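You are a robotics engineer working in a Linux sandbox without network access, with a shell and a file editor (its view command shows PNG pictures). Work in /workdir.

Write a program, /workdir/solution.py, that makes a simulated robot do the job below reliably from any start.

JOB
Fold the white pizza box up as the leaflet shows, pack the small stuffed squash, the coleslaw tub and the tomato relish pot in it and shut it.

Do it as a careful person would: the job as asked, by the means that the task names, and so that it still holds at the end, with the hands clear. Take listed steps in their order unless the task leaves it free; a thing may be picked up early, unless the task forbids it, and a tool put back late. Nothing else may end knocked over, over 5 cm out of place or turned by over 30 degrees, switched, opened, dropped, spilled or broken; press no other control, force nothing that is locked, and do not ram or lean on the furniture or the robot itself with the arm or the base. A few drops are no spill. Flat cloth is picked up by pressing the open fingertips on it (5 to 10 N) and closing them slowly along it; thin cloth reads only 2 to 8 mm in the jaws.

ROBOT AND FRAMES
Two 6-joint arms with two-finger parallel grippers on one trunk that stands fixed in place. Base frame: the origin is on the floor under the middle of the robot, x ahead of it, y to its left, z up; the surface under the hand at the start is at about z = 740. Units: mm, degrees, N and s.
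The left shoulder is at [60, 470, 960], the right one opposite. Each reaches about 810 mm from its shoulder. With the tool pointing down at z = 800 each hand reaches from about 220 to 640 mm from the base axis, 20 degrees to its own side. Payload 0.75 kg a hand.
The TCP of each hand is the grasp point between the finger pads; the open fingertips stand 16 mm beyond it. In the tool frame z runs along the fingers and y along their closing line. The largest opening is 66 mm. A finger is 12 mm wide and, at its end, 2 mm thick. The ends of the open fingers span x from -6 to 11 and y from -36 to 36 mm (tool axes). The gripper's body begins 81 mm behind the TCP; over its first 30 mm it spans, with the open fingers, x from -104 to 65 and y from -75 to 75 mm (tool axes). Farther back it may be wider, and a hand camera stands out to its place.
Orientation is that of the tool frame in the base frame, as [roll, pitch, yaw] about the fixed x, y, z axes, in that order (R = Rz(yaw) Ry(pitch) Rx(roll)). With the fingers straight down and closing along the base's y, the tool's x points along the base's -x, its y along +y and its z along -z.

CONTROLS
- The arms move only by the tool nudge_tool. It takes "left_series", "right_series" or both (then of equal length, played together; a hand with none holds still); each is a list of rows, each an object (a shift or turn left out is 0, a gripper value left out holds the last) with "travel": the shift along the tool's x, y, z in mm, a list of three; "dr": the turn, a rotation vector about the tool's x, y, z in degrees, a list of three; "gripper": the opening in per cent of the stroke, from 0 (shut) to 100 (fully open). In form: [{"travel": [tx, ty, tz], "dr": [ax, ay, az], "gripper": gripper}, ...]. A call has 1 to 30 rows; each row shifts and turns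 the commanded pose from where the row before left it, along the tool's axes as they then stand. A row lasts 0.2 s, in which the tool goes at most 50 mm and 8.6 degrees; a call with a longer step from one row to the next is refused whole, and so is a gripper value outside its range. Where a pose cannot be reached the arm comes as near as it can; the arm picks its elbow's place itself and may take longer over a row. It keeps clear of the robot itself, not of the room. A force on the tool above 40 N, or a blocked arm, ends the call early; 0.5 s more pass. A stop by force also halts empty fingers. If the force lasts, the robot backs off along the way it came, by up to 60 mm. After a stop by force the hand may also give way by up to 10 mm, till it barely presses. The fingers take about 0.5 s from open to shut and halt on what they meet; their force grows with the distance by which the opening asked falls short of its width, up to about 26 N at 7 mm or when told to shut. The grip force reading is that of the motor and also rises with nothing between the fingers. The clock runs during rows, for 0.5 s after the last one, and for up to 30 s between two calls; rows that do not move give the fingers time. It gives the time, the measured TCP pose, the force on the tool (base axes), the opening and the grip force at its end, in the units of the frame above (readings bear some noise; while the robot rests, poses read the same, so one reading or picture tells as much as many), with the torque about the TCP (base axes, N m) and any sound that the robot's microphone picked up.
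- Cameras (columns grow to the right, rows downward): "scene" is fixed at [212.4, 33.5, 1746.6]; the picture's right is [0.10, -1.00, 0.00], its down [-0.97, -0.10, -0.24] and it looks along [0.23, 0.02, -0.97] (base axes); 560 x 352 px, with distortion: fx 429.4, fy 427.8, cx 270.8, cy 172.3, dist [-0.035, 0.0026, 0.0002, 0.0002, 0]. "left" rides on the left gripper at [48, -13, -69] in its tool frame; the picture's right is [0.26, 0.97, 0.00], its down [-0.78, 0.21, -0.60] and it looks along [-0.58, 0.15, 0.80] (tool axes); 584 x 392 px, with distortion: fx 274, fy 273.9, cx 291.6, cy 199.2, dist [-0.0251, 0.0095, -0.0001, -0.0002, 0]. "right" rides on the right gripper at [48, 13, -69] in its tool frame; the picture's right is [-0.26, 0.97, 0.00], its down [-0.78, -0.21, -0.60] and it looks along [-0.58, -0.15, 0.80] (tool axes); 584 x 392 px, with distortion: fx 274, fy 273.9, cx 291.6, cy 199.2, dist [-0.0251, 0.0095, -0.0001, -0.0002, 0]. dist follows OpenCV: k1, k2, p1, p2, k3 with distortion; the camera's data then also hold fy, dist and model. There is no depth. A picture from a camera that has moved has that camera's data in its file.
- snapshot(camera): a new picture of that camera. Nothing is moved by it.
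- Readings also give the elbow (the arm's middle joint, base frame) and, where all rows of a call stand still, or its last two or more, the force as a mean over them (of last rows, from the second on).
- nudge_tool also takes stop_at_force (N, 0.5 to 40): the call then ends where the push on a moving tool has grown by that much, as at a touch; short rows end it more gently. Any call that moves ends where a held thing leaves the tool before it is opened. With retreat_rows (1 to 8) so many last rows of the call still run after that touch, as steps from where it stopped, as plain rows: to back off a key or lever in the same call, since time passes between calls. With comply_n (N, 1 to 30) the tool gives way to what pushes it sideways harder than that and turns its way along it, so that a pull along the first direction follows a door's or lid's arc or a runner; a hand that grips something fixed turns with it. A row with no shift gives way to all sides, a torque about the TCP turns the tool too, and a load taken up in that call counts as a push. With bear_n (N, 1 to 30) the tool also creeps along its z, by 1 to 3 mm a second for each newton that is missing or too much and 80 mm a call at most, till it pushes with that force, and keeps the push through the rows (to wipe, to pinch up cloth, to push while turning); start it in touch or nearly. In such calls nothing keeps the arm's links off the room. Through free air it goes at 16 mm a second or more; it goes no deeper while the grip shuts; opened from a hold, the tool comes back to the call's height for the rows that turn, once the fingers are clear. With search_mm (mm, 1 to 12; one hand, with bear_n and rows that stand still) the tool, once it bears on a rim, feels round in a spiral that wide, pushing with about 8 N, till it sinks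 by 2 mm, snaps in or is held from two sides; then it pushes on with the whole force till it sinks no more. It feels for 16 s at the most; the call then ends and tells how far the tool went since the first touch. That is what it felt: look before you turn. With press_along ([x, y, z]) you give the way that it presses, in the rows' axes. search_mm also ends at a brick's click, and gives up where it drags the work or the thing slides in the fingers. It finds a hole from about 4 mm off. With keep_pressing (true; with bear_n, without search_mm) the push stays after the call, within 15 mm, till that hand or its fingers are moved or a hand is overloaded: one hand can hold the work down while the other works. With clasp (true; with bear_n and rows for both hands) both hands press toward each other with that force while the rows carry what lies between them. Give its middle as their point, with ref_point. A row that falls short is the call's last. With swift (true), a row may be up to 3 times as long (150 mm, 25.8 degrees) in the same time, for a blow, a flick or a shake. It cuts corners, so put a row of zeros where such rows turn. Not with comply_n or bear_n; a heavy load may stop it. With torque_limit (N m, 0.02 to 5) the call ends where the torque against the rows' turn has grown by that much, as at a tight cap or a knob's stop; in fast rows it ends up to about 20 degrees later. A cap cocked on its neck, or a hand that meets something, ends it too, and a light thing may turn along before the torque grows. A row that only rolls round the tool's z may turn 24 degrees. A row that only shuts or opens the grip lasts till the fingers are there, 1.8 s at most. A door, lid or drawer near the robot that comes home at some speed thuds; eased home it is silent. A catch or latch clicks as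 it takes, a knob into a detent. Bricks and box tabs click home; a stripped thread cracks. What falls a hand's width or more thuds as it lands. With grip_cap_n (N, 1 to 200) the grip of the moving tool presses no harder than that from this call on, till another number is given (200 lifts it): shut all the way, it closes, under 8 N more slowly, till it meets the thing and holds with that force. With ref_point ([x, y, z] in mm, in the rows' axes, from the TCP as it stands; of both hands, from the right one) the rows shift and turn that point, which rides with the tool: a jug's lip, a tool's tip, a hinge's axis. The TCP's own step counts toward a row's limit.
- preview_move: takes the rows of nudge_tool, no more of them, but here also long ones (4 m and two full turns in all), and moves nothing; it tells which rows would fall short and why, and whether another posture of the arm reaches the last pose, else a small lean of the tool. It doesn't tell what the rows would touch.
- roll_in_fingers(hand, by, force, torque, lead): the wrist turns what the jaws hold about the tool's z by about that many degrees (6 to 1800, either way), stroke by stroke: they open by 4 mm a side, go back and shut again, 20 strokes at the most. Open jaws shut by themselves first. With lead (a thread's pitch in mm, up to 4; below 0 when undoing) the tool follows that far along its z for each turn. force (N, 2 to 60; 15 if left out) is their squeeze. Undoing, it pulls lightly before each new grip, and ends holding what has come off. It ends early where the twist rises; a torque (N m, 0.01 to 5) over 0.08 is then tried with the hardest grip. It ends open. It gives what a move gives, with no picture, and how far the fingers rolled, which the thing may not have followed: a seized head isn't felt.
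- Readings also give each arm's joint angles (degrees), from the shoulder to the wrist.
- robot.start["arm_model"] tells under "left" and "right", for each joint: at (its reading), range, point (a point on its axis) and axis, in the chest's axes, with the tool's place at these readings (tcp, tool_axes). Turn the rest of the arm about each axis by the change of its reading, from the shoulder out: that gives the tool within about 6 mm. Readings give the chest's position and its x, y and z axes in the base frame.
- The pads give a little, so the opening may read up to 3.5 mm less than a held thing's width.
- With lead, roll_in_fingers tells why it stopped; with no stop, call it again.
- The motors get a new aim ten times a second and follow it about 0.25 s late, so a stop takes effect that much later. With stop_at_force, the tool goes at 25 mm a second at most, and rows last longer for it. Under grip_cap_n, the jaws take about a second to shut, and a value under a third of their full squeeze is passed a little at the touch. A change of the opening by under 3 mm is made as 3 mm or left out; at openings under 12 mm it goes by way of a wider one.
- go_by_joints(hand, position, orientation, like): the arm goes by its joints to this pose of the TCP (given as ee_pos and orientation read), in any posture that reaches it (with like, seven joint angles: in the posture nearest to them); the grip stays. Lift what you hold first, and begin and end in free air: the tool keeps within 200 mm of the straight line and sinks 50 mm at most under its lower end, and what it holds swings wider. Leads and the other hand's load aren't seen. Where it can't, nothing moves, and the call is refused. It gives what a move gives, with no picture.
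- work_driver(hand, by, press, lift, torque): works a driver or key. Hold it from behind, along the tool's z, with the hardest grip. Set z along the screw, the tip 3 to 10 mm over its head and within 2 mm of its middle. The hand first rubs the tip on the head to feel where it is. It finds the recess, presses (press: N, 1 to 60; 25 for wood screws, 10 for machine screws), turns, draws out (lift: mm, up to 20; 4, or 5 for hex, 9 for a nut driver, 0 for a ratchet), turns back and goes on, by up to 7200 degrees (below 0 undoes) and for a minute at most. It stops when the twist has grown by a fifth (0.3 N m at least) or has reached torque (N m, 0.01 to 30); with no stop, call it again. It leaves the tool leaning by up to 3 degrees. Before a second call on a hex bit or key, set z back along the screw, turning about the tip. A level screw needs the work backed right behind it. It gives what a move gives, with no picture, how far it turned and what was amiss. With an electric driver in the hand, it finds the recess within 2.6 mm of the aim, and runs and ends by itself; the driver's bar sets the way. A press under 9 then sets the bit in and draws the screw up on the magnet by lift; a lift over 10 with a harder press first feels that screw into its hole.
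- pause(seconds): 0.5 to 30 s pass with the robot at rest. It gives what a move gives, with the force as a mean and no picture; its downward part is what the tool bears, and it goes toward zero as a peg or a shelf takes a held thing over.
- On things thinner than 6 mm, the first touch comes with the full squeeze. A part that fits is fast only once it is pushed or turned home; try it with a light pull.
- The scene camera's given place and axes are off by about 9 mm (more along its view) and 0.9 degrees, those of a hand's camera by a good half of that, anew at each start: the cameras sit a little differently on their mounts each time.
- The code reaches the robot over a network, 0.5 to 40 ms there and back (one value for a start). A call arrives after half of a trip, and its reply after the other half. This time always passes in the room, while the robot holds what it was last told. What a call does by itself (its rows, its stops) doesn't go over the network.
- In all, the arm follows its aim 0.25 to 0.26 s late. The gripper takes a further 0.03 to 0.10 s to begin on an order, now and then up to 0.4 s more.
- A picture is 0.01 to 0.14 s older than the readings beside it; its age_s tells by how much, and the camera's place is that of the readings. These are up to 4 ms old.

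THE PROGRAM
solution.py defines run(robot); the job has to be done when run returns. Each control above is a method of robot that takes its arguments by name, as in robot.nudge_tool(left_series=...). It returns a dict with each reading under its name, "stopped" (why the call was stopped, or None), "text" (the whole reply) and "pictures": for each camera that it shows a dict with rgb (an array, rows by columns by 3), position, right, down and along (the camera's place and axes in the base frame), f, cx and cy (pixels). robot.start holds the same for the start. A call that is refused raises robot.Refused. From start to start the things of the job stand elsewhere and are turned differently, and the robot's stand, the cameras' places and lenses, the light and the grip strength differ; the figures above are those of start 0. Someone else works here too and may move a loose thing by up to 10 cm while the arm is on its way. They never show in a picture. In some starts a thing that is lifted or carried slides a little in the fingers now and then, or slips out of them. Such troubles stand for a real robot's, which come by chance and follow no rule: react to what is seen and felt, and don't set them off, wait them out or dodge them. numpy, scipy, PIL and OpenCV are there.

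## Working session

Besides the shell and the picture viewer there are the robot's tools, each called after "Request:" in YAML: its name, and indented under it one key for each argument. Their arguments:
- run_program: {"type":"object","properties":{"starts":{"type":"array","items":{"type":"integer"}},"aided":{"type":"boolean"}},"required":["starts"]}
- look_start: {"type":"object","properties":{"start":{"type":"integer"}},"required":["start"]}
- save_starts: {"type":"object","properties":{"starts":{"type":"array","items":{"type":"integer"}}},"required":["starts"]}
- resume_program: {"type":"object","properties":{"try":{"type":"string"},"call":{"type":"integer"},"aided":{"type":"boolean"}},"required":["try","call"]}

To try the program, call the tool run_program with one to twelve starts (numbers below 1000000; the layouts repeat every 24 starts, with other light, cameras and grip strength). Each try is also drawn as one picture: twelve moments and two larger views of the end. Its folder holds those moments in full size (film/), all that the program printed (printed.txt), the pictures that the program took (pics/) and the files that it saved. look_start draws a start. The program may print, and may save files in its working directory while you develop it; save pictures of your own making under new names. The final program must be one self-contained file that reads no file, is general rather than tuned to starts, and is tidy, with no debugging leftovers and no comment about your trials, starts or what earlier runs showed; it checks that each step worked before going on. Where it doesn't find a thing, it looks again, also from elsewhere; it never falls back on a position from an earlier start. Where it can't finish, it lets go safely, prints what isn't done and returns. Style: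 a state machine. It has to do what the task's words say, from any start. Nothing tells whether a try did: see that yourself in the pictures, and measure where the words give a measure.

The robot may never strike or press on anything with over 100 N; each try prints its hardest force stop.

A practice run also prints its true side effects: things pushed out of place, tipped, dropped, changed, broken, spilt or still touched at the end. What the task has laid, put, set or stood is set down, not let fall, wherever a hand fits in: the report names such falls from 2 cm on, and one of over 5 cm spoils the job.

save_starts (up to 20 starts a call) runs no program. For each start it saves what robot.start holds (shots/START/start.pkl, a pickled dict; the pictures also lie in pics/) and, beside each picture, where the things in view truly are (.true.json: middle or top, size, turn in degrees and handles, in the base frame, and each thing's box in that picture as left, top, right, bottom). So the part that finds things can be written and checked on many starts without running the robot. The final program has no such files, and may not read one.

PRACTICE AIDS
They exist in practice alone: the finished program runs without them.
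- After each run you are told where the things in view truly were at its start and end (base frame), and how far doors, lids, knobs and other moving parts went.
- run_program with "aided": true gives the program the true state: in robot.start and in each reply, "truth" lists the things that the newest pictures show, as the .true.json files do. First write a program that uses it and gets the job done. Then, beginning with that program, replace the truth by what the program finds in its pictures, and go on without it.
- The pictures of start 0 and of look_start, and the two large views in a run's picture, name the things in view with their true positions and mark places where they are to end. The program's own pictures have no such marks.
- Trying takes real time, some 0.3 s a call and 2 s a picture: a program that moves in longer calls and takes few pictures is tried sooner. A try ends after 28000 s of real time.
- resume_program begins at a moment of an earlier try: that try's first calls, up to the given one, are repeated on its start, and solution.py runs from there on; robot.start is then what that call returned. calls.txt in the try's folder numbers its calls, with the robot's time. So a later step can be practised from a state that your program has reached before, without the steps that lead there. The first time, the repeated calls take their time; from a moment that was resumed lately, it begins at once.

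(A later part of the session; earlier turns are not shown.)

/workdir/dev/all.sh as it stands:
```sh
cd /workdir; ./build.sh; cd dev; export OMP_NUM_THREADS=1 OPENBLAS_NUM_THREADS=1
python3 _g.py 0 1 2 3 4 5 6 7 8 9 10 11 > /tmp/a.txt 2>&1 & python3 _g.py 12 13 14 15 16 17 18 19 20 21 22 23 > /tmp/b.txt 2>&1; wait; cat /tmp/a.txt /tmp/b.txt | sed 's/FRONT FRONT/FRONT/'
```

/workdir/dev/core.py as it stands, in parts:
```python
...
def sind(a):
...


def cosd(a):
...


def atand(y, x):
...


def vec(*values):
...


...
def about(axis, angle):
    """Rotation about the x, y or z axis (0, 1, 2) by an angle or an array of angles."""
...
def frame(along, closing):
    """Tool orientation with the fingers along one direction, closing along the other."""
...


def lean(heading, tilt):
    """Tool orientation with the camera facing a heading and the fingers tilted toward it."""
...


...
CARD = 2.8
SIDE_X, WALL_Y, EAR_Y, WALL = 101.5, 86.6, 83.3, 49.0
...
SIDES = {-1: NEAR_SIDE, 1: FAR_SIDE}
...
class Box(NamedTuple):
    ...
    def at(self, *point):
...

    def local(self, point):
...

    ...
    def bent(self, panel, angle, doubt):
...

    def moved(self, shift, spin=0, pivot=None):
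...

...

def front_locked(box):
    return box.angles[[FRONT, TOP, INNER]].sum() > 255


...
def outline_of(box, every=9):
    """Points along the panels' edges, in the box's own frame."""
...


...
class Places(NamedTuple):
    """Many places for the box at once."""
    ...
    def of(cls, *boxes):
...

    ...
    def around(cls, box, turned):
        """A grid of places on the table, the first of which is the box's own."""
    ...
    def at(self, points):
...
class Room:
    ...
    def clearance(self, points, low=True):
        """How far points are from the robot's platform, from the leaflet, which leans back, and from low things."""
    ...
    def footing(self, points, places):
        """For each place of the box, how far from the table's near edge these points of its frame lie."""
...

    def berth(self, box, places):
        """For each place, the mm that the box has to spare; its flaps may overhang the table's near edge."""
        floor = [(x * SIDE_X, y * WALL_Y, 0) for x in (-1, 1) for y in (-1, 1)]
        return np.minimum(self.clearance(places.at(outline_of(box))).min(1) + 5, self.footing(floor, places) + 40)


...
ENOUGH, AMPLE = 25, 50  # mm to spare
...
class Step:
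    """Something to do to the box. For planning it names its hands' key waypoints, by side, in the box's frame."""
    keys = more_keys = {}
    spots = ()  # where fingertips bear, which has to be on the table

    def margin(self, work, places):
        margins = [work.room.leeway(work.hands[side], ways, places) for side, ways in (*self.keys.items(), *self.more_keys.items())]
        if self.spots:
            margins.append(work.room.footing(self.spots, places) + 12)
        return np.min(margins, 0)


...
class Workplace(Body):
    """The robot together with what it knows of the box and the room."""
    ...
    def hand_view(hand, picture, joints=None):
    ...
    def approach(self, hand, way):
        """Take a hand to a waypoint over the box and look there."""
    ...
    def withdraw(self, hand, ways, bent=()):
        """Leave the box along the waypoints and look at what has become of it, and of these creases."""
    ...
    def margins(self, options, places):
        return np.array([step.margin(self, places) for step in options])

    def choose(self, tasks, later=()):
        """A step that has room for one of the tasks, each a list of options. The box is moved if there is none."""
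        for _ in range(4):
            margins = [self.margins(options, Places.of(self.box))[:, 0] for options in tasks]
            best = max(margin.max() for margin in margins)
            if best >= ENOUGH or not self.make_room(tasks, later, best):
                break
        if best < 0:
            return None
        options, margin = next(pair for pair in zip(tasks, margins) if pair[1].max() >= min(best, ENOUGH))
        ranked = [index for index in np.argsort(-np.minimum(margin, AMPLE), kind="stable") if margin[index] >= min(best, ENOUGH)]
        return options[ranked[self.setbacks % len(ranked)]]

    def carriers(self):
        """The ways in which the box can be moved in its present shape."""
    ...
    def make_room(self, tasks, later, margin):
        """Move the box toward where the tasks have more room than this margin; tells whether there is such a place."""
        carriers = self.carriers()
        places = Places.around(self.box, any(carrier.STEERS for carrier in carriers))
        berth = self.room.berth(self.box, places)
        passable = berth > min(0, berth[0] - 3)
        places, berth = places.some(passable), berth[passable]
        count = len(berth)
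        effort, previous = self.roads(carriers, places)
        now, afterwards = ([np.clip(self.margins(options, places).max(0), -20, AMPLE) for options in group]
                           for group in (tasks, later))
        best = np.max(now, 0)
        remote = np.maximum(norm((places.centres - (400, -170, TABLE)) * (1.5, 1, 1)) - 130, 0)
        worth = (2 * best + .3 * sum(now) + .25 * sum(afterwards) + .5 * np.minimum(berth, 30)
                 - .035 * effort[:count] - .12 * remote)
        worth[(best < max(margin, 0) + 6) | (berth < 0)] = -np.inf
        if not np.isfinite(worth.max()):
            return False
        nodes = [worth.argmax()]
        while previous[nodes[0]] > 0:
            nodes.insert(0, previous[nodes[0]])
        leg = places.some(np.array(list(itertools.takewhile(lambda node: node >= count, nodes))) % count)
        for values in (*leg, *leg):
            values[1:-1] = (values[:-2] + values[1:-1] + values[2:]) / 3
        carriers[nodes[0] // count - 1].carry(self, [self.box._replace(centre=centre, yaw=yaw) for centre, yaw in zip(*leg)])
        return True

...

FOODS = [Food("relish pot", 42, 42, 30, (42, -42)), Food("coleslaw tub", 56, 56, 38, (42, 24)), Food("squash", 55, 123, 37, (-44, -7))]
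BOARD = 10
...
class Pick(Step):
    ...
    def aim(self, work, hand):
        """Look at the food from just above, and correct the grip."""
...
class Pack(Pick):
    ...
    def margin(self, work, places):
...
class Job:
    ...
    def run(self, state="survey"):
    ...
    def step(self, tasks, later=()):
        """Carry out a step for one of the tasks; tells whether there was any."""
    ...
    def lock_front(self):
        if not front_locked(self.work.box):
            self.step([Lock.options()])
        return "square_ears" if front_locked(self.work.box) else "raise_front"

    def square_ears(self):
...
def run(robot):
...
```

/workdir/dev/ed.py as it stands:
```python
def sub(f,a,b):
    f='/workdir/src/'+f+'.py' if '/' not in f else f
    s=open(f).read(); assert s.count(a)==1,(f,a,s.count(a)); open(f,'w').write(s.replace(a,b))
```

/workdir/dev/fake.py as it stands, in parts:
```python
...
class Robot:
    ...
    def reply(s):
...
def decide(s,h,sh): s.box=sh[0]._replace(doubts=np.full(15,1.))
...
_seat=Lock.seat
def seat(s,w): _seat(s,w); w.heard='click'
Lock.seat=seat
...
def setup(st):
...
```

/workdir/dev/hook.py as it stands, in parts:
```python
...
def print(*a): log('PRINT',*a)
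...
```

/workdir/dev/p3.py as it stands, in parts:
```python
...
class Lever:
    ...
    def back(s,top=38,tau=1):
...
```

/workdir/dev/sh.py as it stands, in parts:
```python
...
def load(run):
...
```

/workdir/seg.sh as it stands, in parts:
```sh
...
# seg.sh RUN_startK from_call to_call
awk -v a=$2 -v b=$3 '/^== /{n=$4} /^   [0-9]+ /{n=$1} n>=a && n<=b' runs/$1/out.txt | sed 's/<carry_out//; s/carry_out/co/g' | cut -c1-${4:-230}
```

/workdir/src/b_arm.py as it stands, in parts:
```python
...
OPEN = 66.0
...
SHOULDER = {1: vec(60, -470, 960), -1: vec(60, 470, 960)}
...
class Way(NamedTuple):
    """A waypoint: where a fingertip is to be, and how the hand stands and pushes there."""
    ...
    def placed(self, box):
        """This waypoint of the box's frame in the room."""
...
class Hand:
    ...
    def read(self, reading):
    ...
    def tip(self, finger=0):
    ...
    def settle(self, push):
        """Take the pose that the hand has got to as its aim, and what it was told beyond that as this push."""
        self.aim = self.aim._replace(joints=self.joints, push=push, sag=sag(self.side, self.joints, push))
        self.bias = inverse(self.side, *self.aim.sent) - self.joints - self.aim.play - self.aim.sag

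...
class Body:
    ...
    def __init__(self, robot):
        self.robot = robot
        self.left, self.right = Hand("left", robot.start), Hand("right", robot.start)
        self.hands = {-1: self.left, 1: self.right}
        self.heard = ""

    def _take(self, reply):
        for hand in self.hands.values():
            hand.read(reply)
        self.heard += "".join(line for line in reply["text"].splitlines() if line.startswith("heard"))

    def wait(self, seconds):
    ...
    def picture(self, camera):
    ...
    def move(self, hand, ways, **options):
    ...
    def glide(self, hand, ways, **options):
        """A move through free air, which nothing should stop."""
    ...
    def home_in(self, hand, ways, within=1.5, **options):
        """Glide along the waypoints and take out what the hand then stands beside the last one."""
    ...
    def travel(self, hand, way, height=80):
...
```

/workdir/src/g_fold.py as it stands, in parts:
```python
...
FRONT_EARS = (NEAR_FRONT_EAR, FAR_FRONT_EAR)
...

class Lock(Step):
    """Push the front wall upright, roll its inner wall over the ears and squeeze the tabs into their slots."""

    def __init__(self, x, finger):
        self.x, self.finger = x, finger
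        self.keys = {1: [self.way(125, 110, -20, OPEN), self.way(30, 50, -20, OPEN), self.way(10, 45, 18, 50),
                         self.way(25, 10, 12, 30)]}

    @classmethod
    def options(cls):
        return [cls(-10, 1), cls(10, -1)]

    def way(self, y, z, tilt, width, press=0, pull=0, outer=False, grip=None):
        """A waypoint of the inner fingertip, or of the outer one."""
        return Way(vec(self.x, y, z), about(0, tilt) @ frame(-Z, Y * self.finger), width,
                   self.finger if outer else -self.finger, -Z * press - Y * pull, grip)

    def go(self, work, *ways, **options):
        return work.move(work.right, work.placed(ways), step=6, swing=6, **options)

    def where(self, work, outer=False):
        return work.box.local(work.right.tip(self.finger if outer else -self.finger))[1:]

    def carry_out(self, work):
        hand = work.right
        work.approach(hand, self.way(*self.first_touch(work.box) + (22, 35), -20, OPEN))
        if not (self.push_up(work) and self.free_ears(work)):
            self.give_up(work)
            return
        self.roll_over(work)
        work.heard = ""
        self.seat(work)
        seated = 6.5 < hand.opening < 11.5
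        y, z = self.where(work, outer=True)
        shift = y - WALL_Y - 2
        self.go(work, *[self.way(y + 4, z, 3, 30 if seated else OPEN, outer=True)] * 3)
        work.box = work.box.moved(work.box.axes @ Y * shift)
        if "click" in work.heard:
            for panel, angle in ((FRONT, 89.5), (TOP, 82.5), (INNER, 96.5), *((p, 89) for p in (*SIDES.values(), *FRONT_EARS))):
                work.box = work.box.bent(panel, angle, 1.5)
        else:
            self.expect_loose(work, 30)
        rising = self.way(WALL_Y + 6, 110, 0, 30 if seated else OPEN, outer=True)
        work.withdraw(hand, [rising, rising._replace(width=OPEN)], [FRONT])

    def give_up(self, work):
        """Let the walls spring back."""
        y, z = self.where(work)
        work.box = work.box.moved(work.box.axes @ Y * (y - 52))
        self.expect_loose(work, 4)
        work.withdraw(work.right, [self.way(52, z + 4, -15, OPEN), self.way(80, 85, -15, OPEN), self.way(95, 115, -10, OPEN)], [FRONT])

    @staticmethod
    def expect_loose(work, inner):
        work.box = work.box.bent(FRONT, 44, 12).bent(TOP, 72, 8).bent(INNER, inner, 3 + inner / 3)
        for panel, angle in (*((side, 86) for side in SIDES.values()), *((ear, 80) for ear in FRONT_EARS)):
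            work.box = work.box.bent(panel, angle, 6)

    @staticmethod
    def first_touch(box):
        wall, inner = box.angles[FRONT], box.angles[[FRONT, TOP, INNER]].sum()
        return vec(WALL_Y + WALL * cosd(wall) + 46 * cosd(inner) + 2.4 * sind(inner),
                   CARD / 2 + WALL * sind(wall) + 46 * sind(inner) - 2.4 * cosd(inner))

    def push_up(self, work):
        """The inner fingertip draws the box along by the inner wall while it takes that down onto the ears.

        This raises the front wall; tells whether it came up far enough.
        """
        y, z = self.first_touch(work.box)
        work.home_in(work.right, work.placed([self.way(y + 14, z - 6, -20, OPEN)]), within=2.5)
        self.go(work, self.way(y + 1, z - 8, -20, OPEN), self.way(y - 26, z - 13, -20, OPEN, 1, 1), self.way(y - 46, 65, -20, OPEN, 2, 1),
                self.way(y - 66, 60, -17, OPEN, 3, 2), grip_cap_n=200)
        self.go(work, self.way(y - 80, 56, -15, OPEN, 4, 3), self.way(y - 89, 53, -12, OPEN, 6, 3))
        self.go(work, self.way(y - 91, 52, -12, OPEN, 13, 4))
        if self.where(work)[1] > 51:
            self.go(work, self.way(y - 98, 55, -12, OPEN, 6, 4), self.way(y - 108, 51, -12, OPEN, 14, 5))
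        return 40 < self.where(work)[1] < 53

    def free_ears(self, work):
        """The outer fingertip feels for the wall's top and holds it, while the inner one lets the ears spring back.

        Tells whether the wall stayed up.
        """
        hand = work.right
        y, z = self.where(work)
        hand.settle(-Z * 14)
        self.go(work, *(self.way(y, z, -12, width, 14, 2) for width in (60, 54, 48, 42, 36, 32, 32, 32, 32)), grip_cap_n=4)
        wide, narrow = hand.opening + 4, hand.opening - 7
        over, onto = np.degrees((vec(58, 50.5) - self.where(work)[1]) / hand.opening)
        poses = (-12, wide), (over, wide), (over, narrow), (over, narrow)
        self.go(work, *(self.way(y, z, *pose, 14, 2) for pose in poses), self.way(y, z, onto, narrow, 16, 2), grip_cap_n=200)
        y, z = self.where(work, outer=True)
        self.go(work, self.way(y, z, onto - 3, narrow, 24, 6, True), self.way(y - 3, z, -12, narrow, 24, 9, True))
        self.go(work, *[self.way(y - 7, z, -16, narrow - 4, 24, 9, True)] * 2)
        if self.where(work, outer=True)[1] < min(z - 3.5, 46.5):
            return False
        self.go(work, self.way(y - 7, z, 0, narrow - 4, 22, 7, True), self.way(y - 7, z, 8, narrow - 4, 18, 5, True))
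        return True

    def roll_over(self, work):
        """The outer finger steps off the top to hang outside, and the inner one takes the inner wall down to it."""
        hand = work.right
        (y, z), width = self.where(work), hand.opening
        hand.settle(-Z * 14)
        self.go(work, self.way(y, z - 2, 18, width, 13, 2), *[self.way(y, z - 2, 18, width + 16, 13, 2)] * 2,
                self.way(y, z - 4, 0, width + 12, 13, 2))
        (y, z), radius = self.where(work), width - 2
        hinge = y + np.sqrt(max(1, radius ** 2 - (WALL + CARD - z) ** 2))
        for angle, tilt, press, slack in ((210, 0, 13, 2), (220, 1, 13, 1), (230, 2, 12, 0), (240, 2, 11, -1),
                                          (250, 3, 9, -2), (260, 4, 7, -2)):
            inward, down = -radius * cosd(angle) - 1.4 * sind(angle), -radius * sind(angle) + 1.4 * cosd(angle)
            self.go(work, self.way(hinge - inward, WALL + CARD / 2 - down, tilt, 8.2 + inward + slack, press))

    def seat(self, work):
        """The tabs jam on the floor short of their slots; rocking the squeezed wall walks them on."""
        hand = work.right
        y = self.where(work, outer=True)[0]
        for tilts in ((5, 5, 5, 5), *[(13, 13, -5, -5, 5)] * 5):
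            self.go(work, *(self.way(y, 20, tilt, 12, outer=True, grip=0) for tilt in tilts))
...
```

```bash
cd /workdir/dev; cat > _f.py <<'E'
from ed import sub
s=open('/workdir/src/g_fold.py').read()
i=s.index('class Lock(Step):')
s=s[:i]+'''class Lock(Step):
    """Push the front wall upright, roll its inner wall over the ears and squeeze the tabs into their slots."""
    DRIFTS, REACH = (0, 55, 105), 33

    def __init__(self, x, finger):
        self.x, self.finger = x, finger
        self.keys = {1: [self.way(130, 110, -20, OPEN), self.way(30, 50, -20, OPEN), self.way(10, 45, 18, 50),
                         self.way(25, 10, 12, 30)]}

    @classmethod
    def options(cls):
        return [cls(-10, 1), cls(10, -1)]

    def way(self, y, z, tilt, width, press=0, pull=0, outer=False, grip=None):
        """A waypoint of the inner fingertip, or of the outer one."""
        return Way(vec(self.x, y, z), about(0, tilt) @ frame(-Z, Y * self.finger), width,
                   self.finger if outer else -self.finger, -Z * press - Y * pull, grip)

    def go(self, work, *ways, **options):
        return work.move(work.right, work.placed(ways), step=6, swing=6, **options)

    def where(self, work, outer=False):
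        return work.box.local(work.right.tip(self.finger if outer else -self.finger))[1:]

    def carry_out(self, work):
        hand = work.right
        if front_stands(work.box):
            work.approach(hand, self.way(WALL_Y + 8, 110, 0, OPEN, outer=True))
            work.glide(hand, work.placed([self.way(WALL_Y + 8, 20, 0, OPEN, outer=True)]))
        else:
            work.approach(hand, self.way(*self.first_touch(work.box) + (19, 45), -20, OPEN))
            if not (self.push_up(work) and self.free_ears(work) and self.roll_over(work)):
                self.give_up(work)
                return
        clicked = self.seat(work) or self.seat(work)
        work.box = work.box.moved(work.box.axes @ Y * (self.where(work, outer=True)[0] - WALL_Y - 5))
        rising = self.way(WALL_Y + 6, 110, 0, hand.opening, outer=True)
        if clicked:
            work.box = self.standing(work.box, 96.5, 1.5)
            work.withdraw(hand, [rising, rising._replace(width=OPEN)], [FRONT])
        else:
            work.move(hand, work.placed([rising, rising._replace(width=OPEN)]), free=True)
            work.decide(hand, [self.standing(work.box, 100, 4), self.standing(work.box, 68, 8),
                               self.loose(work.box.moved(work.box.axes @ Y * -20), 25)])

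    def give_up(self, work):
        """Let the walls spring back."""
        y, z = self.where(work)
        work.box = self.loose(work.box.moved(work.box.axes @ Y * (y - 52)), 4)
        work.withdraw(work.right, [self.way(52, z + 4, -15, OPEN), self.way(80, 85, -15, OPEN), self.way(95, 115, -10, OPEN)], [FRONT])

    @staticmethod
    def standing(box, inner, doubt):
        for panel in (FRONT, *SIDES.values(), *FRONT_EARS):
            box = box.bent(panel, 89.3, 1.5)
        return box.bent(TOP, 131 - inner / 2, doubt).bent(INNER, inner, doubt)

    @staticmethod
    def loose(box, inner):
        for panel, angle in (*((side, 86) for side in SIDES.values()), *((ear, 80) for ear in FRONT_EARS)):
            box = box.bent(panel, angle, 6)
        return box.bent(FRONT, 44, 12).bent(TOP, 72, 8).bent(INNER, inner, 3 + inner / 3)

    def first_touch(self, box):
        """A point of the inner wall that leaves the fingertip room to slide toward its edge."""
        wall, inner = box.angles[FRONT], box.angles[[FRONT, TOP, INNER]].sum()
        return vec(WALL_Y + WALL * cosd(wall) + self.REACH * cosd(inner) + 2.4 * sind(inner),
                   CARD / 2 + WALL * sind(wall) + self.REACH * sind(inner) - 2.4 * cosd(inner))

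    def push_up(self, work):
        """The inner fingertip draws the box along by the inner wall while it takes that down onto the ears.

        This raises the front wall; tells whether it came up far enough.
        """
        y, z = self.first_touch(work.box)
        work.home_in(work.right, work.placed([self.way(y + 11, z + 1, -20, OPEN)]), within=2.5)
        self.go(work, self.way(y - 2, z - 1, -20, OPEN), self.way(y - 29, z - 4, -20, OPEN, 1, 1), self.way(y - 48, 62, -20, OPEN, 2, 1),
                self.way(y - 67, 58, -17, OPEN, 3, 2), grip_cap_n=200)
        self.go(work, self.way(y - 80, 55, -15, OPEN, 4, 3), self.way(y - 88, 52.5, -12, OPEN, 6, 3))
        self.go(work, self.way(y - 90, 52, -12, OPEN, 13, 4))
        if self.where(work)[1] > 51:
            self.go(work, self.way(y - 97, 55, -12, OPEN, 6, 4), self.way(y - 107, 51, -12, OPEN, 14, 5))
        return 40 < self.where(work)[1] < 53

    def free_ears(self, work):
        """The outer fingertip feels for the wall's top and holds it, while the inner one lets the ears spring back.

        Tells whether the wall stayed up.
        """
        hand = work.right
        y, z = self.where(work)
        hand.settle(-Z * 14)
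        self.go(work, *(self.way(y, z, -12, width, 14, 2) for width in (60, 54, 48, 42, 36, 30, 26, 26, 26)), grip_cap_n=4)
        (y, z), span = self.where(work), hand.opening
        if span < 29:
            return False
        hand.settle(hand.aim.push)
        over, onto = np.degrees((vec(58, 50.5) - z) / span)
        self.go(work, self.way(y, z, -12, span + 4, 14, 2, grip=span + 4), self.way(y, z, over, span + 4, 14, 2))
        self.go(work, *[self.way(y, z, over, span - 5, 14, 2)] * 2, self.way(y, z, onto, span - 5, 16, 2), grip_cap_n=200)
        y, z = self.where(work, outer=True)
        self.go(work, self.way(y, z, onto - 3, span - 5, 24, 6, True), self.way(y - 3, z, -12, span - 5, 24, 9, True))
        if self.where(work, outer=True)[1] < min(z - 3.5, 46.5):
            return False
        self.go(work, *[self.way(y - 7, z, -17, self.REACH, 24, 9, True)] * 2)
        if self.where(work, outer=True)[1] < min(z - 3.5, 46.5):
            return False
        self.go(work, self.way(y - 7, z, 0, self.REACH, 22, 7, True), self.way(y - 7, z, 8, self.REACH, 18, 5, True))
        return True

    def roll_over(self, work):
        """The outer finger steps off the top to hang outside, and the inner one takes the inner wall down to it.

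        Tells whether nothing was in the way.
        """
        hand = work.right
        (y, z), width = self.where(work), hand.opening
        hand.settle(-Z * 14)
        self.go(work, self.way(y, z - 2, 18, width, 13, 2), *[self.way(y, z - 2, 18, width + 16, 13, 2)] * 2,
                self.way(y, z - 4, 0, width + 12, 13, 2))
        (y, z), radius = self.where(work), width - 3
        hinge = y + np.sqrt(max(1, radius ** 2 - (WALL + CARD - z) ** 2))
        for angle, tilt, press, slack in ((210, 0, 13, 2), (220, 1, 13, 1), (230, 2, 12, 0), (240, 2, 11, -1),
                                          (250, 3, 9, -2), (260, 4, 7, -2)):
            inward, down = -radius * cosd(angle) - 1.4 * sind(angle), -radius * sind(angle) + 1.4 * cosd(angle)
            self.go(work, self.way(hinge - inward, WALL + CARD / 2 - down, tilt, 8.2 + inward + slack, press))
            if work.overloaded:
                return False
        return True

    def seat(self, work):
        """The tabs jam on the floor short of their slots; rocking the squeezed wall walks them on.

        They sink in when it is let go; tells whether they were heard to.
        """
        hand, work.heard = work.right, ""
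        y = self.where(work, outer=True)[0]
        for tilts in ((5, 5, 5, 5), *[(13, 13, -5, -5, 5)] * 9):
            self.go(work, *(self.way(y, 20, tilt, 12, outer=True, grip=0) for tilt in tilts), grip_cap_n=200)
            if hand.opening < 9.4 or "click" in work.heard:
                break
        self.go(work, *[self.way(y, 13, 3, 12, outer=True, grip=0)] * 2)
        y, z = self.where(work, outer=True)
        self.go(work, *[self.way(y + 4, z, 3, 30 if hand.opening < 11.5 else 50, outer=True)] * 3)
        return "click" in work.heard
'''
open('/workdir/src/g_fold.py','w').write(s)
sub('b_arm','self.aim = self.aim._replace(joints=self.joints, push=push,','self.aim = self.aim._replace(joints=self.joints, width=self.opening, push=push,')
sub('b_arm','''        self.heard = ""

''','''        self.heard, self.overloaded = "", False

''')
sub('b_arm','''            hand.read(reply)
''','''            hand.read(reply)
        self.overloaded = "force" in (reply["stopped"] or "")
''')
sub('c_card','''def front_locked(box):''','''def front_stands(box):
    return box.angles[FRONT] > 80


def front_locked(box):''')
sub('e_room','''    def berth(self, box, places):
        """For each place, the mm that the box has to spare; its flaps may overhang the table's near edge."""
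        floor = [(x * SIDE_X, y * WALL_Y, 0) for x in (-1, 1) for y in (-1, 1)]
        return np.minimum(self.clearance(places.at(outline_of(box))).min(1) + 5, self.footing(floor, places) + 40)''',
'''    def berth(self, box, places, drift=0):
        """For each place, the mm that the box has to spare after a drift toward its back.

        Its flaps may overhang the table's near edge.
        """
        floor = [(x * SIDE_X, y * WALL_Y - drift, 0) for x in (-1, 1) for y in (-1, 1)]
        return np.minimum(self.clearance(places.at(outline_of(box) - Y * drift)).min(1) + 5, self.footing(floor, places) + 40)''')
sub('f_work','''    spots = ()  # where fingertips bear, which has to be on the table
''','''    spots = ()  # where fingertips bear, which has to be on the table
    DRIFTS = (0,)  # of the box toward its back
''')
sub('f_work','''        return np.array([step.margin(self, places) for step in options])
''','''        return np.array([step.margin(self, places) for step in options])

    def scope(self, options, places):
        """The options' margins, with room for the box itself to drift."""
        berths = [self.room.berth(self.box, places, drift) + (2 if drift else 14) for drift in options[0].DRIFTS]
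        return np.minimum(self.margins(options, places), np.min(berths, 0))
''')
sub('f_work','margins = [self.margins(options, Places.of(self.box))[:, 0] for options in tasks]','margins = [self.scope(options, Places.of(self.box))[:, 0] for options in tasks]')
sub('f_work','np.clip(self.margins(options, places).max(0), -20, AMPLE)','np.clip(self.scope(options, places).max(0), -20, AMPLE)')
sub('j_main','''        return "square_ears" if front_locked(self.work.box) else "raise_front"
''','''        return "square_ears" if front_locked(self.work.box) else "lock_front" if front_stands(self.work.box) else "raise_front"
''')
sub('/workdir/dev/fake.py',"def seat(s,w): _seat(s,w); w.heard='click'","def seat(s,w): _seat(s,w); return True")
E
python3 _f.py; cat _g.py; bash all.sh
```

```text
import sys,traceback
import fake
from fake import *
_lg=Workplace.let_go
def lg(s):
    tb=traceback.extract_tb(sys.exc_info()[2]); OUT.append('['+'<'.join('%s:%d'%(f.name,f.lineno) for f in tb[::-1][:6] if f.name not in('g','rows','_row','go','move'))+']'); raise SystemExit
Workplace.let_go=lg
for st in [int(a) for a in sys.argv[1:]] or range(24):
    OUT.clear(); t0=time.process_time(); job=setup(st); b=job.work.box
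    try: job.run('raise_sides')
    except SystemExit: pass
    print(st,*OUT,'calls %d cpu %.0f'%(job.work.robot.calls,time.process_time()-t0))
0 SIDES >389,-216,-5 >433,-214,-25 EARS >388,-200,-5 ROLL FRONT FRONT "here is no room to work at the box" [step:2255<lock_front:2290<run:2242] calls 194 cpu 2
1 SIDES >407,-233,11 >446,-257,-29 EARS ROLL >418,-281,-9 FRONT FRONT EARS FLAPS >467,-73,-29 >539,-73,-19 LID >443,-73,11 PACK >395,-33,1 reL27/0 coL14/0 sqFL38/-18 sqL21/0 LID >431,-133,-59 LID HANDS calls 411 cpu 11
2 SIDES >428,-305,-24 EARS >395,-112,-14 ROLL >395,-132,26 FRONT FRONT EARS FLAPS >379,3,-14 LID PACK reL21/0 coL14/0 sqL0/0 LID >403,-117,-54 LID HANDS calls 388 cpu 5
3 SIDES >453,-229,-31 EARS >394,-257,-11 ROLL FRONT FRONT EARS FLAPS >476,-68,-31 >524,-88,-31 LID >404,-88,-11 PACK >356,12,-1 reL14/0 coL0/0 sqL0/0 LID >392,-108,-51 LID HANDS calls 401 cpu 15
4 SIDES >419,-86,-17 >418,-90,-17 >412,-68,-17 EARS >428,-81,3 >368,-241,33 ROLL FRONT FRONT >340,-194,33 EARS FLAPS >443,-43,-27 LID >431,-63,3 PACK reR38/0 >371,-23,43 coL0/0 sqL21/0 LID >371,-143,-57 LID HANDS calls 421 cpu 9
5 SIDES >492,-429,42 EARS >355,-183,22 >367,-163,12 ROLL FRONT FRONT EARS FLAPS >370,-294,42 LID >346,-134,2 PACK >322,-34,-8 reL14/0 coL14/0 sqL0/9 LID >370,-154,-68 LID HANDS calls 400 cpu 10
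6 SIDES EARS >446,-211,-27 ROLL >422,-211,23 FRONT FRONT EARS FLAPS >487,-158,-47 LID >403,-98,-7 PACK reR14/0 coR27/0 sqL27/0 LID >403,-138,-57 LID HANDS calls 389 cpu 7
7 SIDES >356,-144,-1 >412,-164,-21 EARS >343,-189,-1 ROLL FRONT FRONT >319,-144,19 EARS FLAPS >446,-39,-21 >434,41,-1 LID >398,-59,-11 PACK >350,1,-11 reL14/0 coL14/0 sqL0/0 LID >362,-119,-61 LID HANDS calls 412 cpu 10
8 SIDES >363,-171,30 Stro2!23 Stro2!23 >447,-398,30 Stro1!25 >353,-230,0 EARS >399,-150,0 >375,-130,-10 ROLL >351,-170,20 FRONT FRONT EARS FLAPS >388,-339,30 LID >340,-139,0 PACK >328,-39,-100 Pack!23 reL0/0 coL14/0 sqL0/0 LID >376,-159,-70 LID HANDS calls 416 cpu 14
9 SIDES >412,-199,-14 >372,-201,-4 EARS >428,-219,-24 ROLL >368,-259,6 FRONT FRONT EARS FLAPS >471,-131,-34 >339,-411,26 LID >363,-131,6 PACK reR14/0 coR21/0 sqL27/0 LID >363,-171,-64 LID HANDS calls 406 cpu 6
10 SIDES >339,-166,15 >343,-171,15 >432,-133,-5 EARS >352,-274,15 ROLL FRONT FRONT >344,-208,15 EARS FLAPS >371,-364,25 LID >395,-64,-15 PACK reR27/0 >371,-44,-5 coL14/0 sqL21/0 LID >347,-144,-65 LID HANDS calls 416 cpu 8
11 SIDES >431,-195,-24 EARS ROLL >357,-204,6 FRONT FRONT EARS FLAPS >497,-76,-24 LID >413,-76,-14 PACK >377,-16,-14 reL21/0 coL14/0 sqFL38/-9 sqL21/0 LID >401,-116,-54 LID HANDS calls 400 cpu 9
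12 SIDES >454,-224,-30 EARS >408,-252,0 ROLL FRONT FRONT EARS FLAPS >432,-365,20 LID >432,-85,10 PACK reR38/0 >408,-25,0 coL14/0 sqL21/0 LID >432,-125,-60 LID HANDS calls 395 cpu 8
13 SIDES >459,-188,23 Stro1!24 >475,-206,23 Stro1!25 >466,-225,23 >426,-202,13 Stro2!16 >419,-183,13 Stro2!24 >412,-165,13 Stro2!20 EARS >446,-68,13 >458,-268,23 >434,-228,23 Orbi!22 ROLL FRONT >436,-153,33 FRONT EARS FLAPS >449,-70,13 >449,-70,3 LID >425,-90,13 PACK >353,10,23 reL14/0 coL0/0 sqL0/0 LID >413,-110,-57 LID HANDS calls 447 cpu 10
14 SIDES >425,-198,-21 EARS >355,-223,-1 ROLL FRONT FRONT EARS FLAPS >486,-116,-31 LID >378,-116,-1 PACK >330,-56,-11 reL21/0 coL14/0 sqL21/0 LID >378,-156,-61 LID HANDS calls 394 cpu 9
15 SIDES >463,-187,20 >459,-184,20 >478,-202,-20 >506,-214,-30 EARS >440,-231,-10 Orbi!24 ROLL FRONT >475,-176,40 FRONT EARS FLAPS >471,-108,0 >531,-88,-20 LID >447,-68,10 PACK >387,32,10 reL14/0 coL0/0 sqL0/0 LID >447,-128,-60 LID HANDS calls 422 cpu 12
16 SIDES >356,-213,7 >426,-114,-23 EARS >321,-181,7 ROLL FRONT FRONT >311,-176,7 EARS FLAPS >450,-53,-33 >462,-13,-13 LID >390,-53,-13 PACK >366,-53,-33 >342,-13,-93 reL0/0 coL14/0 sqL0/0 LID >354,-73,-43 LID HANDS calls 418 cpu 12
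17 SIDES >402,-127,13 Stro1!24 >410,-165,13 Stro1!21 Stro1!24 >382,-203,13 >380,-207,13 EARS >414,-90,13 >378,-170,33 >354,-130,23 ROLL FRONT FRONT >348,-104,33 EARS FLAPS >416,-52,3 LID >392,-112,13 PACK >356,8,-7 reL14/0 coL0/0 sqL0/0 LID >392,-132,-67 LID HANDS calls 427 cpu 9
18 SIDES >479,-278,-41 EARS ROLL >410,-300,-1 FRONT FRONT EARS FLAPS >420,-393,19 LID >396,-153,-11 PACK reR14/0 coR27/0 sqFL21/-18 sqR27/0 LID >396,-173,-61 LID HANDS calls 396 cpu 6
19 SIDES >359,-194,-6 EARS >367,-231,4 >439,-211,-16 ROLL >403,-251,4 FRONT FRONT EARS FLAPS >384,-424,24 LID >372,-124,4 PACK reR21/0 coR27/0 sqL27/0 LID >372,-164,-66 LID HANDS calls 400 cpu 6
20 SIDES >425,-204,-11 >458,-259,-31 EARS ROLL >471,-187,39 FRONT FRONT EARS FLAPS >469,-104,-1 LID PACK >409,16,-1 reL21/0 coL14/0 sqL21/0 LID >433,-124,-61 LID HANDS calls 394 cpu 10
21 SIDES >404,-55,6 Stro1!19 Stro1!13 >400,-54,6 Stro1!22 >428,-214,16 >384,-193,26 Stro2!23 Stro2!23 >395,-199,26 Stro2!19 Stro2!19 EARS >407,-65,16 >395,-205,26 ROLL FRONT FRONT >389,-178,26 EARS FLAPS >427,-30,-24 LID >451,-70,6 PACK >379,-10,-4 reL21/0 coL14/0 sqL0/0 LID >379,-150,-64 LID HANDS calls 430 cpu 9
22 SIDES Stro2!17 >316,-252,-2 Stro2!17 >321,-252,-2 Stro2!17 Stro2!21 >391,-231,-2 Stro1!8 Stro1!12 Stro1!16 Stro1!19 EARS >383,-252,-2 Orbi!24 >359,-272,8 >311,-272,8 Orbi!21 >299,-252,8 Orbi!22 >371,-252,-12 Orbi!17 ROLL FRONT FRONT >356,-226,-2 EARS FLAPS >318,-424,18 >342,-404,18 LID >306,-164,8 PACK reR0/0 coR14/0 >330,-144,8 sqL27/0 LID >330,-204,-72 Clas!19 LID HANDS calls 441 cpu 7
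23 SIDES >420,-187,8 >483,-170,-42 EARS >466,-216,-42 ROLL >430,-176,18 FRONT FRONT EARS FLAPS >464,-85,-32 LID >428,-65,8 PACK >428,-5,8 reL27/0 coL14/0 sqL21/0 LID >440,-125,-62 LID HANDS calls 407 cpu 10
```

```bash
cd /workdir/dev; cat > _h.py <<'E'
import fake
from fake import *
job=setup(0); w=job.work
_ch=Workplace.choose
def ch(s,t,l=()):
    if isinstance(t[0][0],Lock):
        P=Places.of(s.box); print(s.box.centre,s.box.yaw,s.box.angles,[s.room.berth(s.box,P,d) for d in (0,55,105)],s.margins(t[0],P).T, [c.margin(s,P) for c in s.carriers()])
        o=outline_of(s.box)-Y*105; p=P.at(o)[0]; c=s.room.clearance(p); print(p[c.argmin()],c.min()); raise SystemExit
    return _ch(s,t,l)
Workplace.choose=ch
job.run('raise_sides')
E
python3 _h.py; cat rm.py; ls ../runs/*_start0/room.pkl
```

```text
[ 386. -215.  740.] -5.0 [ 0. 78. 78. 66. 66. 66. 66. 45. 64.  0.  0.  0.  0.  0.  0.] [array([39.]), array([-1.]), array([-52.])] [[  2. -23.]] [array([48.]), array([48.]), array([44.]), array([45.]), array([51.]), array([52.]), array([92.]), array([90.]), array([92.]), array([93.]), array([78.]), array([75.]), array([57.]), array([57.]), array([56.])]
[ 416. -664.  740.] -57.150390625
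# rm.py RUN_startK ... : room map with the box's path
from core import *
import pickle,sys,re
from PIL import Image
ims=[]
for run in sys.argv[1:]:
    d='../runs/'+run; r=Room.__new__(Room); vars(r).update(pickle.load(open(d+'/room.pkl','rb')))
    im=np.full((*r.low.shape,3),255,'u1'); im[r.low<=0]=(200,150,150); im[r.tall<=0]=(120,120,220); im=cv2.resize(im,None,fx=2,fy=2,interpolation=0)
    px=lambda p:np.int32((p[...,:2]-r.CORNER)/2)[...,::-1]
    seen=set()
    for l in open(d+'/out.txt'):
        m=re.search(r'box (-?\d+),(-?\d+) (-?\d+)',l)
        if m:
            k=tuple(map(int,m.groups())); kk=(k[0]//25,k[1]//25,k[2]//10)
            if kk in seen: continue
            seen.add(kk); b=Box(vec(*k[:2],740),k[2]); cv2.circle(im,tuple(px(b.centre)),2,(0,0,0),-1)
            if 'PACK' not in seen: cv2.polylines(im,[px(np.array([b.at(*p,0) for p in ((97,-140),(137,-186),(137,-276),(80,-339),(-80,-339),(-137,-276),(-137,-186),(-97,-140))]))],False,(0,150,0),1)
        if l.startswith('== pack'): seen.add('PACK')
    ims.append(im[::-1,::-1][60:,140:])
while len(ims)%2: ims.append(ims[-1]*0)
Image.fromarray(np.vstack([np.hstack(ims[i:i+2]) for i in range(0,len(ims),2)])).save('../v/m.png')
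../runs/086_start0/room.pkl
../runs/087_start0/room.pkl
../runs/089_start0/room.pkl
../runs/090_start0/room.pkl
```

```bash
cd /workdir/dev; cat > _h.py <<'E'
import fake
from fake import *
job=setup(0); w=job.work
_ch=Workplace.choose
def ch(s,t,l=()):
    if isinstance(t[0][0],Lock):
        P=Places.around(s.box,True); m=s.margins(t[0],P).max(0); b=[s.room.berth(s.box,P,d) for d in (0,55,105)]; sc=s.scope(t[0],P).max(0)
        for i in np.argsort(-sc)[:8]: print(P.centres[i],P.yaws[i],sc[i].round(),m[i].round(),[x[i].round() for x in b])
        print(s.make_room(t,l,-50),s.box.centre,s.box.yaw); P=Places.of(s.box); print(s.scope(t[0],P),s.margins(t[0],P))
        raise SystemExit
    return _ch(s,t,l)
Workplace.choose=ch
job.run('raise_sides')
E
python3 _h.py; python3 rm.py 090_start0 092_start37
```

```text
[ 338. -115.  740.] 25.0 12.0 13.0 [np.float64(-2.0), np.float64(21.0), np.float64(19.0)]
[ 338. -135.  740.] 25.0 11.0 37.0 [np.float64(-2.0), np.float64(21.0), np.float64(9.0)]
[ 350. -115.  740.] 25.0 6.0 6.0 [np.float64(10.0), np.float64(26.0), np.float64(6.0)]
[ 314. -155.  740.] 5.0 0.0 8.0 [np.float64(-6.0), np.float64(-2.0), np.float64(-1.0)]
[ 350. -135.  740.] 25.0 0.0 33.0 [np.float64(10.0), np.float64(27.0), np.float64(-2.0)]
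[ 326. -135.  740.] 25.0 -0.0 41.0 [np.float64(-14.0), np.float64(9.0), np.float64(4.0)]
[ 326. -115.  740.] 25.0 -0.0 18.0 [np.float64(-14.0), np.float64(9.0), np.float64(24.0)]
[ 326. -135.  740.] 15.0 -3.0 6.0 [np.float64(-6.0), np.float64(8.0), np.float64(-5.0)]
False [ 386. -215.  740.] -5.0
[[-50.]
 [-50.]] [[  2.]
 [-23.]]
```

View /workdir/v/m.png

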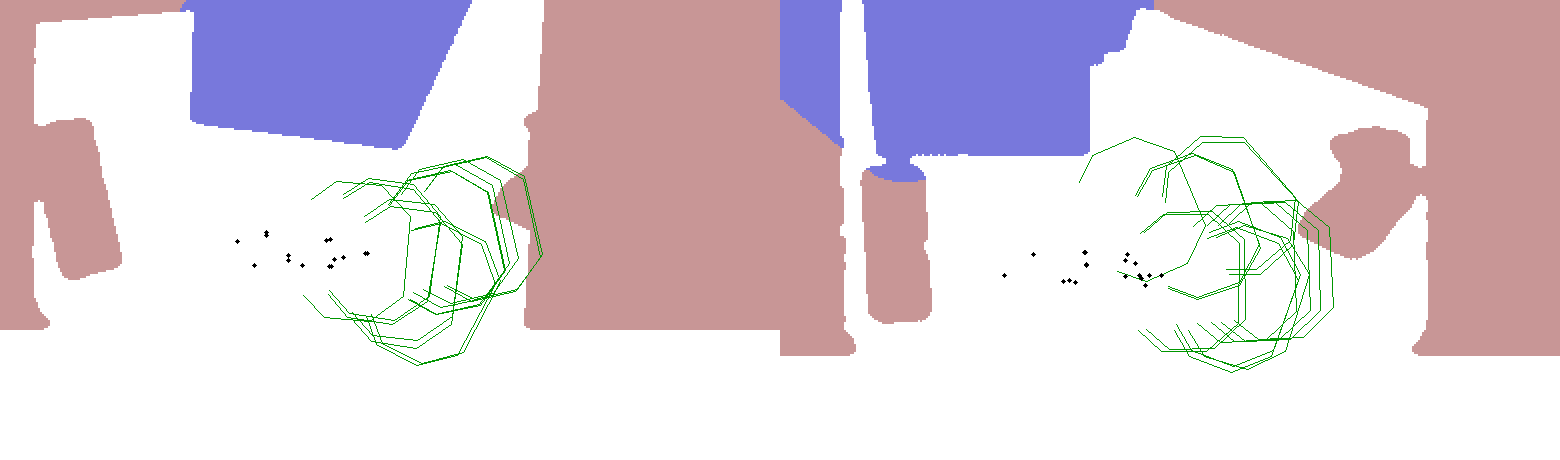

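```bash
cd /workdir; python3 mont.py 3 0.95 shots/0/pics/000_scene.png shots/13/pics/000_scene.png shots/22/pics/000_scene.png shots/2/pics/000_scene.png shots/5/pics/000_scene.png shots/8/pics/000_scene.png; python3 - <<'E'
import json,glob
for s in range(24):
    o={}
    for g in glob.glob(f'shots/{s}/pics/*.true.json'):
        for t in json.load(open(g))['things']:
            if 'centre' in t and not any(k in t['name'] for k in('pizza','squash','tub','pot')): o[t['name']]=[round(v) for v in t['centre'][:2]]
    print(s,o)
E
```

```text
0 {}
1 {}
2 {'cherry cheese board': [467, 231]}
3 {'cherry cheese board': [465, 230]}
4 {}
5 {'cherry cheese board': [384, 131]}
6 {'cherry cheese board': [406, 120]}
7 {'cherry cheese board': [490, 274]}
8 {'cherry cheese board': [371, 143]}
9 {'cherry cheese board': [400, 71]}
10 {'cherry cheese board': [410, 148]}
11 {}
12 {'cherry cheese board': [518, 147]}
13 {'cherry cheese board': [430, 224]}
14 {'cherry cheese board': [434, 96]}
15 {'cherry cheese board': [483, 266]}
16 {'cherry cheese board': [378, 173]}
17 {'cherry cheese board': [348, 275]}
18 {}
19 {'cherry cheese board': [461, 81]}
20 {'cherry cheese board': [505, 235]}
21 {'cherry cheese board': [535, 250]}
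22 {'cherry cheese board': [394, 50]}
23 {'cherry cheese board': [462, 201]}
```

View /workdir/v/m.png

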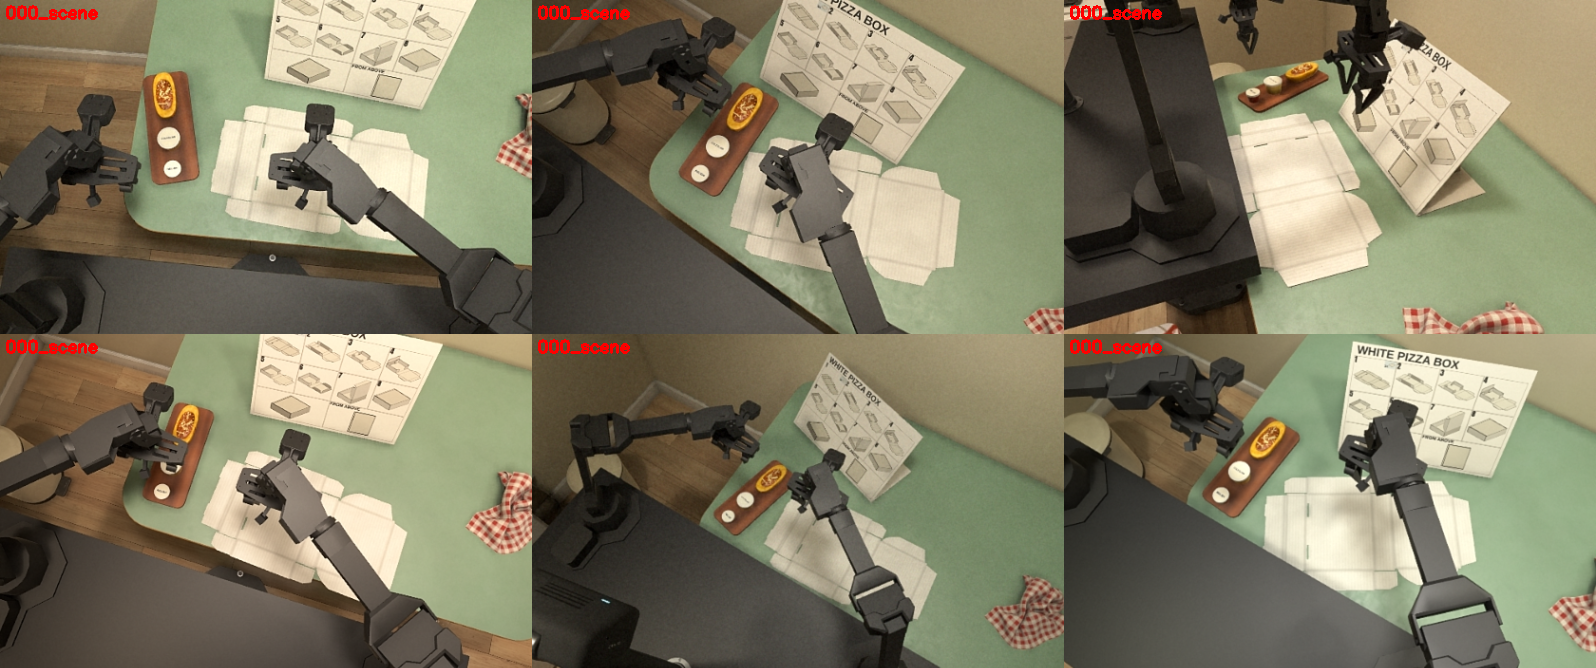

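```bash
cd /workdir/dev; cat > _f.py <<'E'
from ed import sub
sub('f_work','''        views = self.calibrate(self.right)
        known, self.box''','''        views = self.calibrate(self.right) + [self.look_behind()]
        known, self.box''')
sub('f_work','''    def calibrate(self, hand):
        """Find a camera's mount''','''    def look_behind(self):
        """A view of the table beyond the lid, where the fixed camera's picture may end."""
        hand, target = self.right, self.box.at(30, -480, 0)
        heading = np.clip(atand(*(target - SHOULDER[1])[1::-1]), -50, 0)
        self.travel(hand, Way(target + vec(-130 * cosd(heading), -130 * sind(heading), 250), lean(heading, -10)), 200)
        return self.hand_view(hand, self.picture(hand.name))

    def calibrate(self, hand):
        """Find a camera's mount''')
sub('g_fold','self.way(130, 110, -20, OPEN), self.way(30, 50','self.way(122, 110, -20, OPEN), self.way(30, 50')
sub('g_fold','self.first_touch(work.box) + (19, 45), -20','self.first_touch(work.box) + (13, 45), -20')
E
python3 _f.py; cd ..; grep -h "SPOT\|PRINT" runs/092_start9/out.txt | head -12 | cut -c1-150; for s in 1 18 11 28 29 8 37 27; do echo "- $s"; grep -h "SPOT" runs/092_start$s/out.txt | sed 's/  SPOT //; s/relish //; s/coleslaw //; s/level [0-9.]* //; s/\[[-0-9. ]*\] [-0-9]* //' | tr '\n' ';' | cut -c1-700; echo; done; cat dev/sp.py
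```

```text
  SPOT 114 scene relish pot 1.00 [280.5 78.5 750.0] 0 level 750.0 err [1.5 -0.5] 4
  SPOT 114 scene coleslaw tub 0.88 [281.0 78.5 750.0] 0 level 750.0 err [-75.0 4.5] 4
  SPOT 114 scene squash 0.83 [481.0 64.5 750.0] 171 level 750.0 err [6.0 -1.5] -5
  SPOT 115 left squash 0.73 [470.8 65.3 753.7] 175 level 750.0 err [-4.2 -0.7] -1
PRINT pack: the relish pot is out of reach
  SPOT 117 scene relish pot 1.00 [280.5 78.5 750.0] 0 level 750.0 err [1.5 -0.5] 4
PRINT pack: the relish pot is out of reach
  SPOT 118 scene relish pot 1.00 [280.5 78.5 750.0] 0 level 750.0 err [1.5 -0.5] 4
PRINT pack: the relish pot is out of reach
  SPOT 119 scene relish pot 1.00 [280.5 78.5 750.0] 0 level 750.0 err [1.5 -0.5] 4
PRINT pack: the relish pot is out of reach
  SPOT 120 scene relish pot 1.00 [280.5 78.5 750.0] 0 level 750.0 err [1.5 -0.5] 4
- 1
129 scene pot 0.81 err [-1.0 1.0] -14;129 scene tub 0.92 err [-2.5 -2.0] -14;129 scene squash 0.76 err [-5.0 -2.5] 4;130 left pot 0.93 err [0.4 -4.8] -14;132 left tub 0.84 err [5.3 -6.2] -14;134 left squash 0.73 err [-2.0 -7.7] -1;135 left squash 0.85 err [1.8 -5.7] 0;

- 18
105 scene pot 1.00 err [0.0 -1.5] -33;105 scene tub 0.85 err [0.5 -2.0] -33;105 scene squash 0.83 err [-2.5 -2.0] 0;106 right pot 0.88 err [0.3 -2.7] -33;110 right tub 0.95 err [1.1 -2.5] -33;112 left squash 0.84 err [-1.9 -3.2] 0;113 right squash 0.85 err [-1.5 -2.3] 0;

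- 11
111 scene pot 0.75 err [-7.5 6.0] -3;111 scene tub 0.84 err [-9.0 8.5] -3;111 scene squash 0.80 err [-10.5 6.0] 1;114 left pot 0.79 err [-5.6 4.6] -3;116 left tub 0.71 err [-2.0 6.0] -3;118 left squash 0.77 err [-7.7 6.1] 0;119 left squash 0.98 err [-6.2 5.5] -0;

- 28
113 scene pot 0.72 err [-2.5 0.5] -19;113 scene tub 0.75 err [-4.5 2.5] -19;113 scene squash 0.80 err [-4.5 -1.0] 0;114 right pot 0.87 err [-2.6 -3.1] -19;118 left tub 0.93 err [-3.5 0.0] -19;120 left squash 0.95 err [-7.7 0.6] 0;

- 29
109 scene pot 0.79 err [5.5 -3.0] 14;109 scene tub 0.80 err [3.5 -4.0] 14;109 scene squash 0.81 err [3.5 -4.0] -0;110 right pot 0.85 err [3.6 -4.7] 14;112 left tub 0.79 err [8.0 -4.5] 14;114 left squash 0.80 err [1.8 -6.4] -0;

- 8
168 scene pot 0.80 err [-2.5 -1.5] 5;168 scene tub 0.99 err [-1.0 -4.5] 5;168 scene squash 0.83 err [-3.5 -2.0] -0;171 left pot 0.67 err [1.8 -2.7] 5;173 left tub 0.57 err [0.4 2.3] 5;175 left squash 0.92 err [-3.4 0.2] 0;

- 37
110 scene pot 0.92 err [0.5 -2.0] -4;110 scene tub 0.75 err [0.0 -2.5] -4;110 scene squash 0.82 err [5.0 -1.5] -4;113 left pot 0.43 level None err [-60.9 105.7] -4;114 scene pot 0.36 level None err [301.0 25.0] -4;115 left pot 0.43 level None err [77.1 10.6] -4;116 left pot 0.46 level None err [282.3 21.9] -4;117 left pot 0.41 level None err [106.0 213.3] -4;118 right pot 0.33 level None err [-13.6 -317.5] -4;119 right pot 0.42 level None err [50.2 -317.7] -4;120 scene pot 0.92 err [0.5 -2.0] -4;121 left pot 0.69 err [0.8 -2.5] -4;123 left tub 0.85 err [1.1 -1.3] -4;125 left squash 0.83 err [0.6 -3.8] -0;

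- 27

from sh import *
ims=[]; import os; ONLY=os.environ.get('F','')
for run in sys.argv[1:]:
    d=glob.glob('../runs/%s'%run)[0]
    for s in pickle.load(open(d+'/spots.pkl','rb')):
        if s['cam']=='scene' or not s['truth'] or ONLY not in s['food']: continue
        v=view_of(d,s); food=[f for f in FOODS if f.name==s['food']][0]; t=s['truth'][0]; sp=Spotter(v,food)
        it=sp.best(vec(*t['centre'][:2],750),60); true=vec(*t['centre'][:2],750); sight=unit(it.foot+Z*food.height-v.eye)
        print(run,s['n'],food.name,t['size'],'%.2f'%it.score,'err',it.foot-true,'along %.1f'%((it.foot-true)@sight),'range %.0f'%norm(it.foot+Z*food.height-v.eye),'elev %.0f'%np.degrees(np.arcsin(-sight[2])))
        im=cv2.resize(v.rgb,None,fx=2,fy=2,interpolation=cv2.INTER_CUBIC); P=v.pixels(sp.outline(it.foot[None],vec(it.heading))[0][0])
        for p in P: cv2.circle(im,tuple(np.int32(p*2+1)),2,(0,0,255),-1)
        c=np.int32(P.mean(0)*2); im=cv2.copyMakeBorder(im,200,200,200,200,0)[c[1]:c[1]+400,c[0]+30:c[0]+370]; ims.append(im[::-1,::-1])
        if os.environ.get('T'):
            im=cv2.resize(np.uint8(np.dstack([np.clip(sp.tone*50,0,255)]*3)),None,fx=2,fy=2)
            for p in P: cv2.circle(im,tuple(np.int32(p*2+1)),2,(0,0,255),-1)
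            ims.append(cv2.copyMakeBorder(im,200,200,200,200,0)[c[1]:c[1]+400,c[0]+30:c[0]+370][::-1,::-1])
while len(ims)%4: ims.append(ims[-1]*0)
Image.fromarray(np.vstack([np.hstack(ims[i:i+4]) for i in range(0,len(ims),4)])).save('../v/m.png')
```

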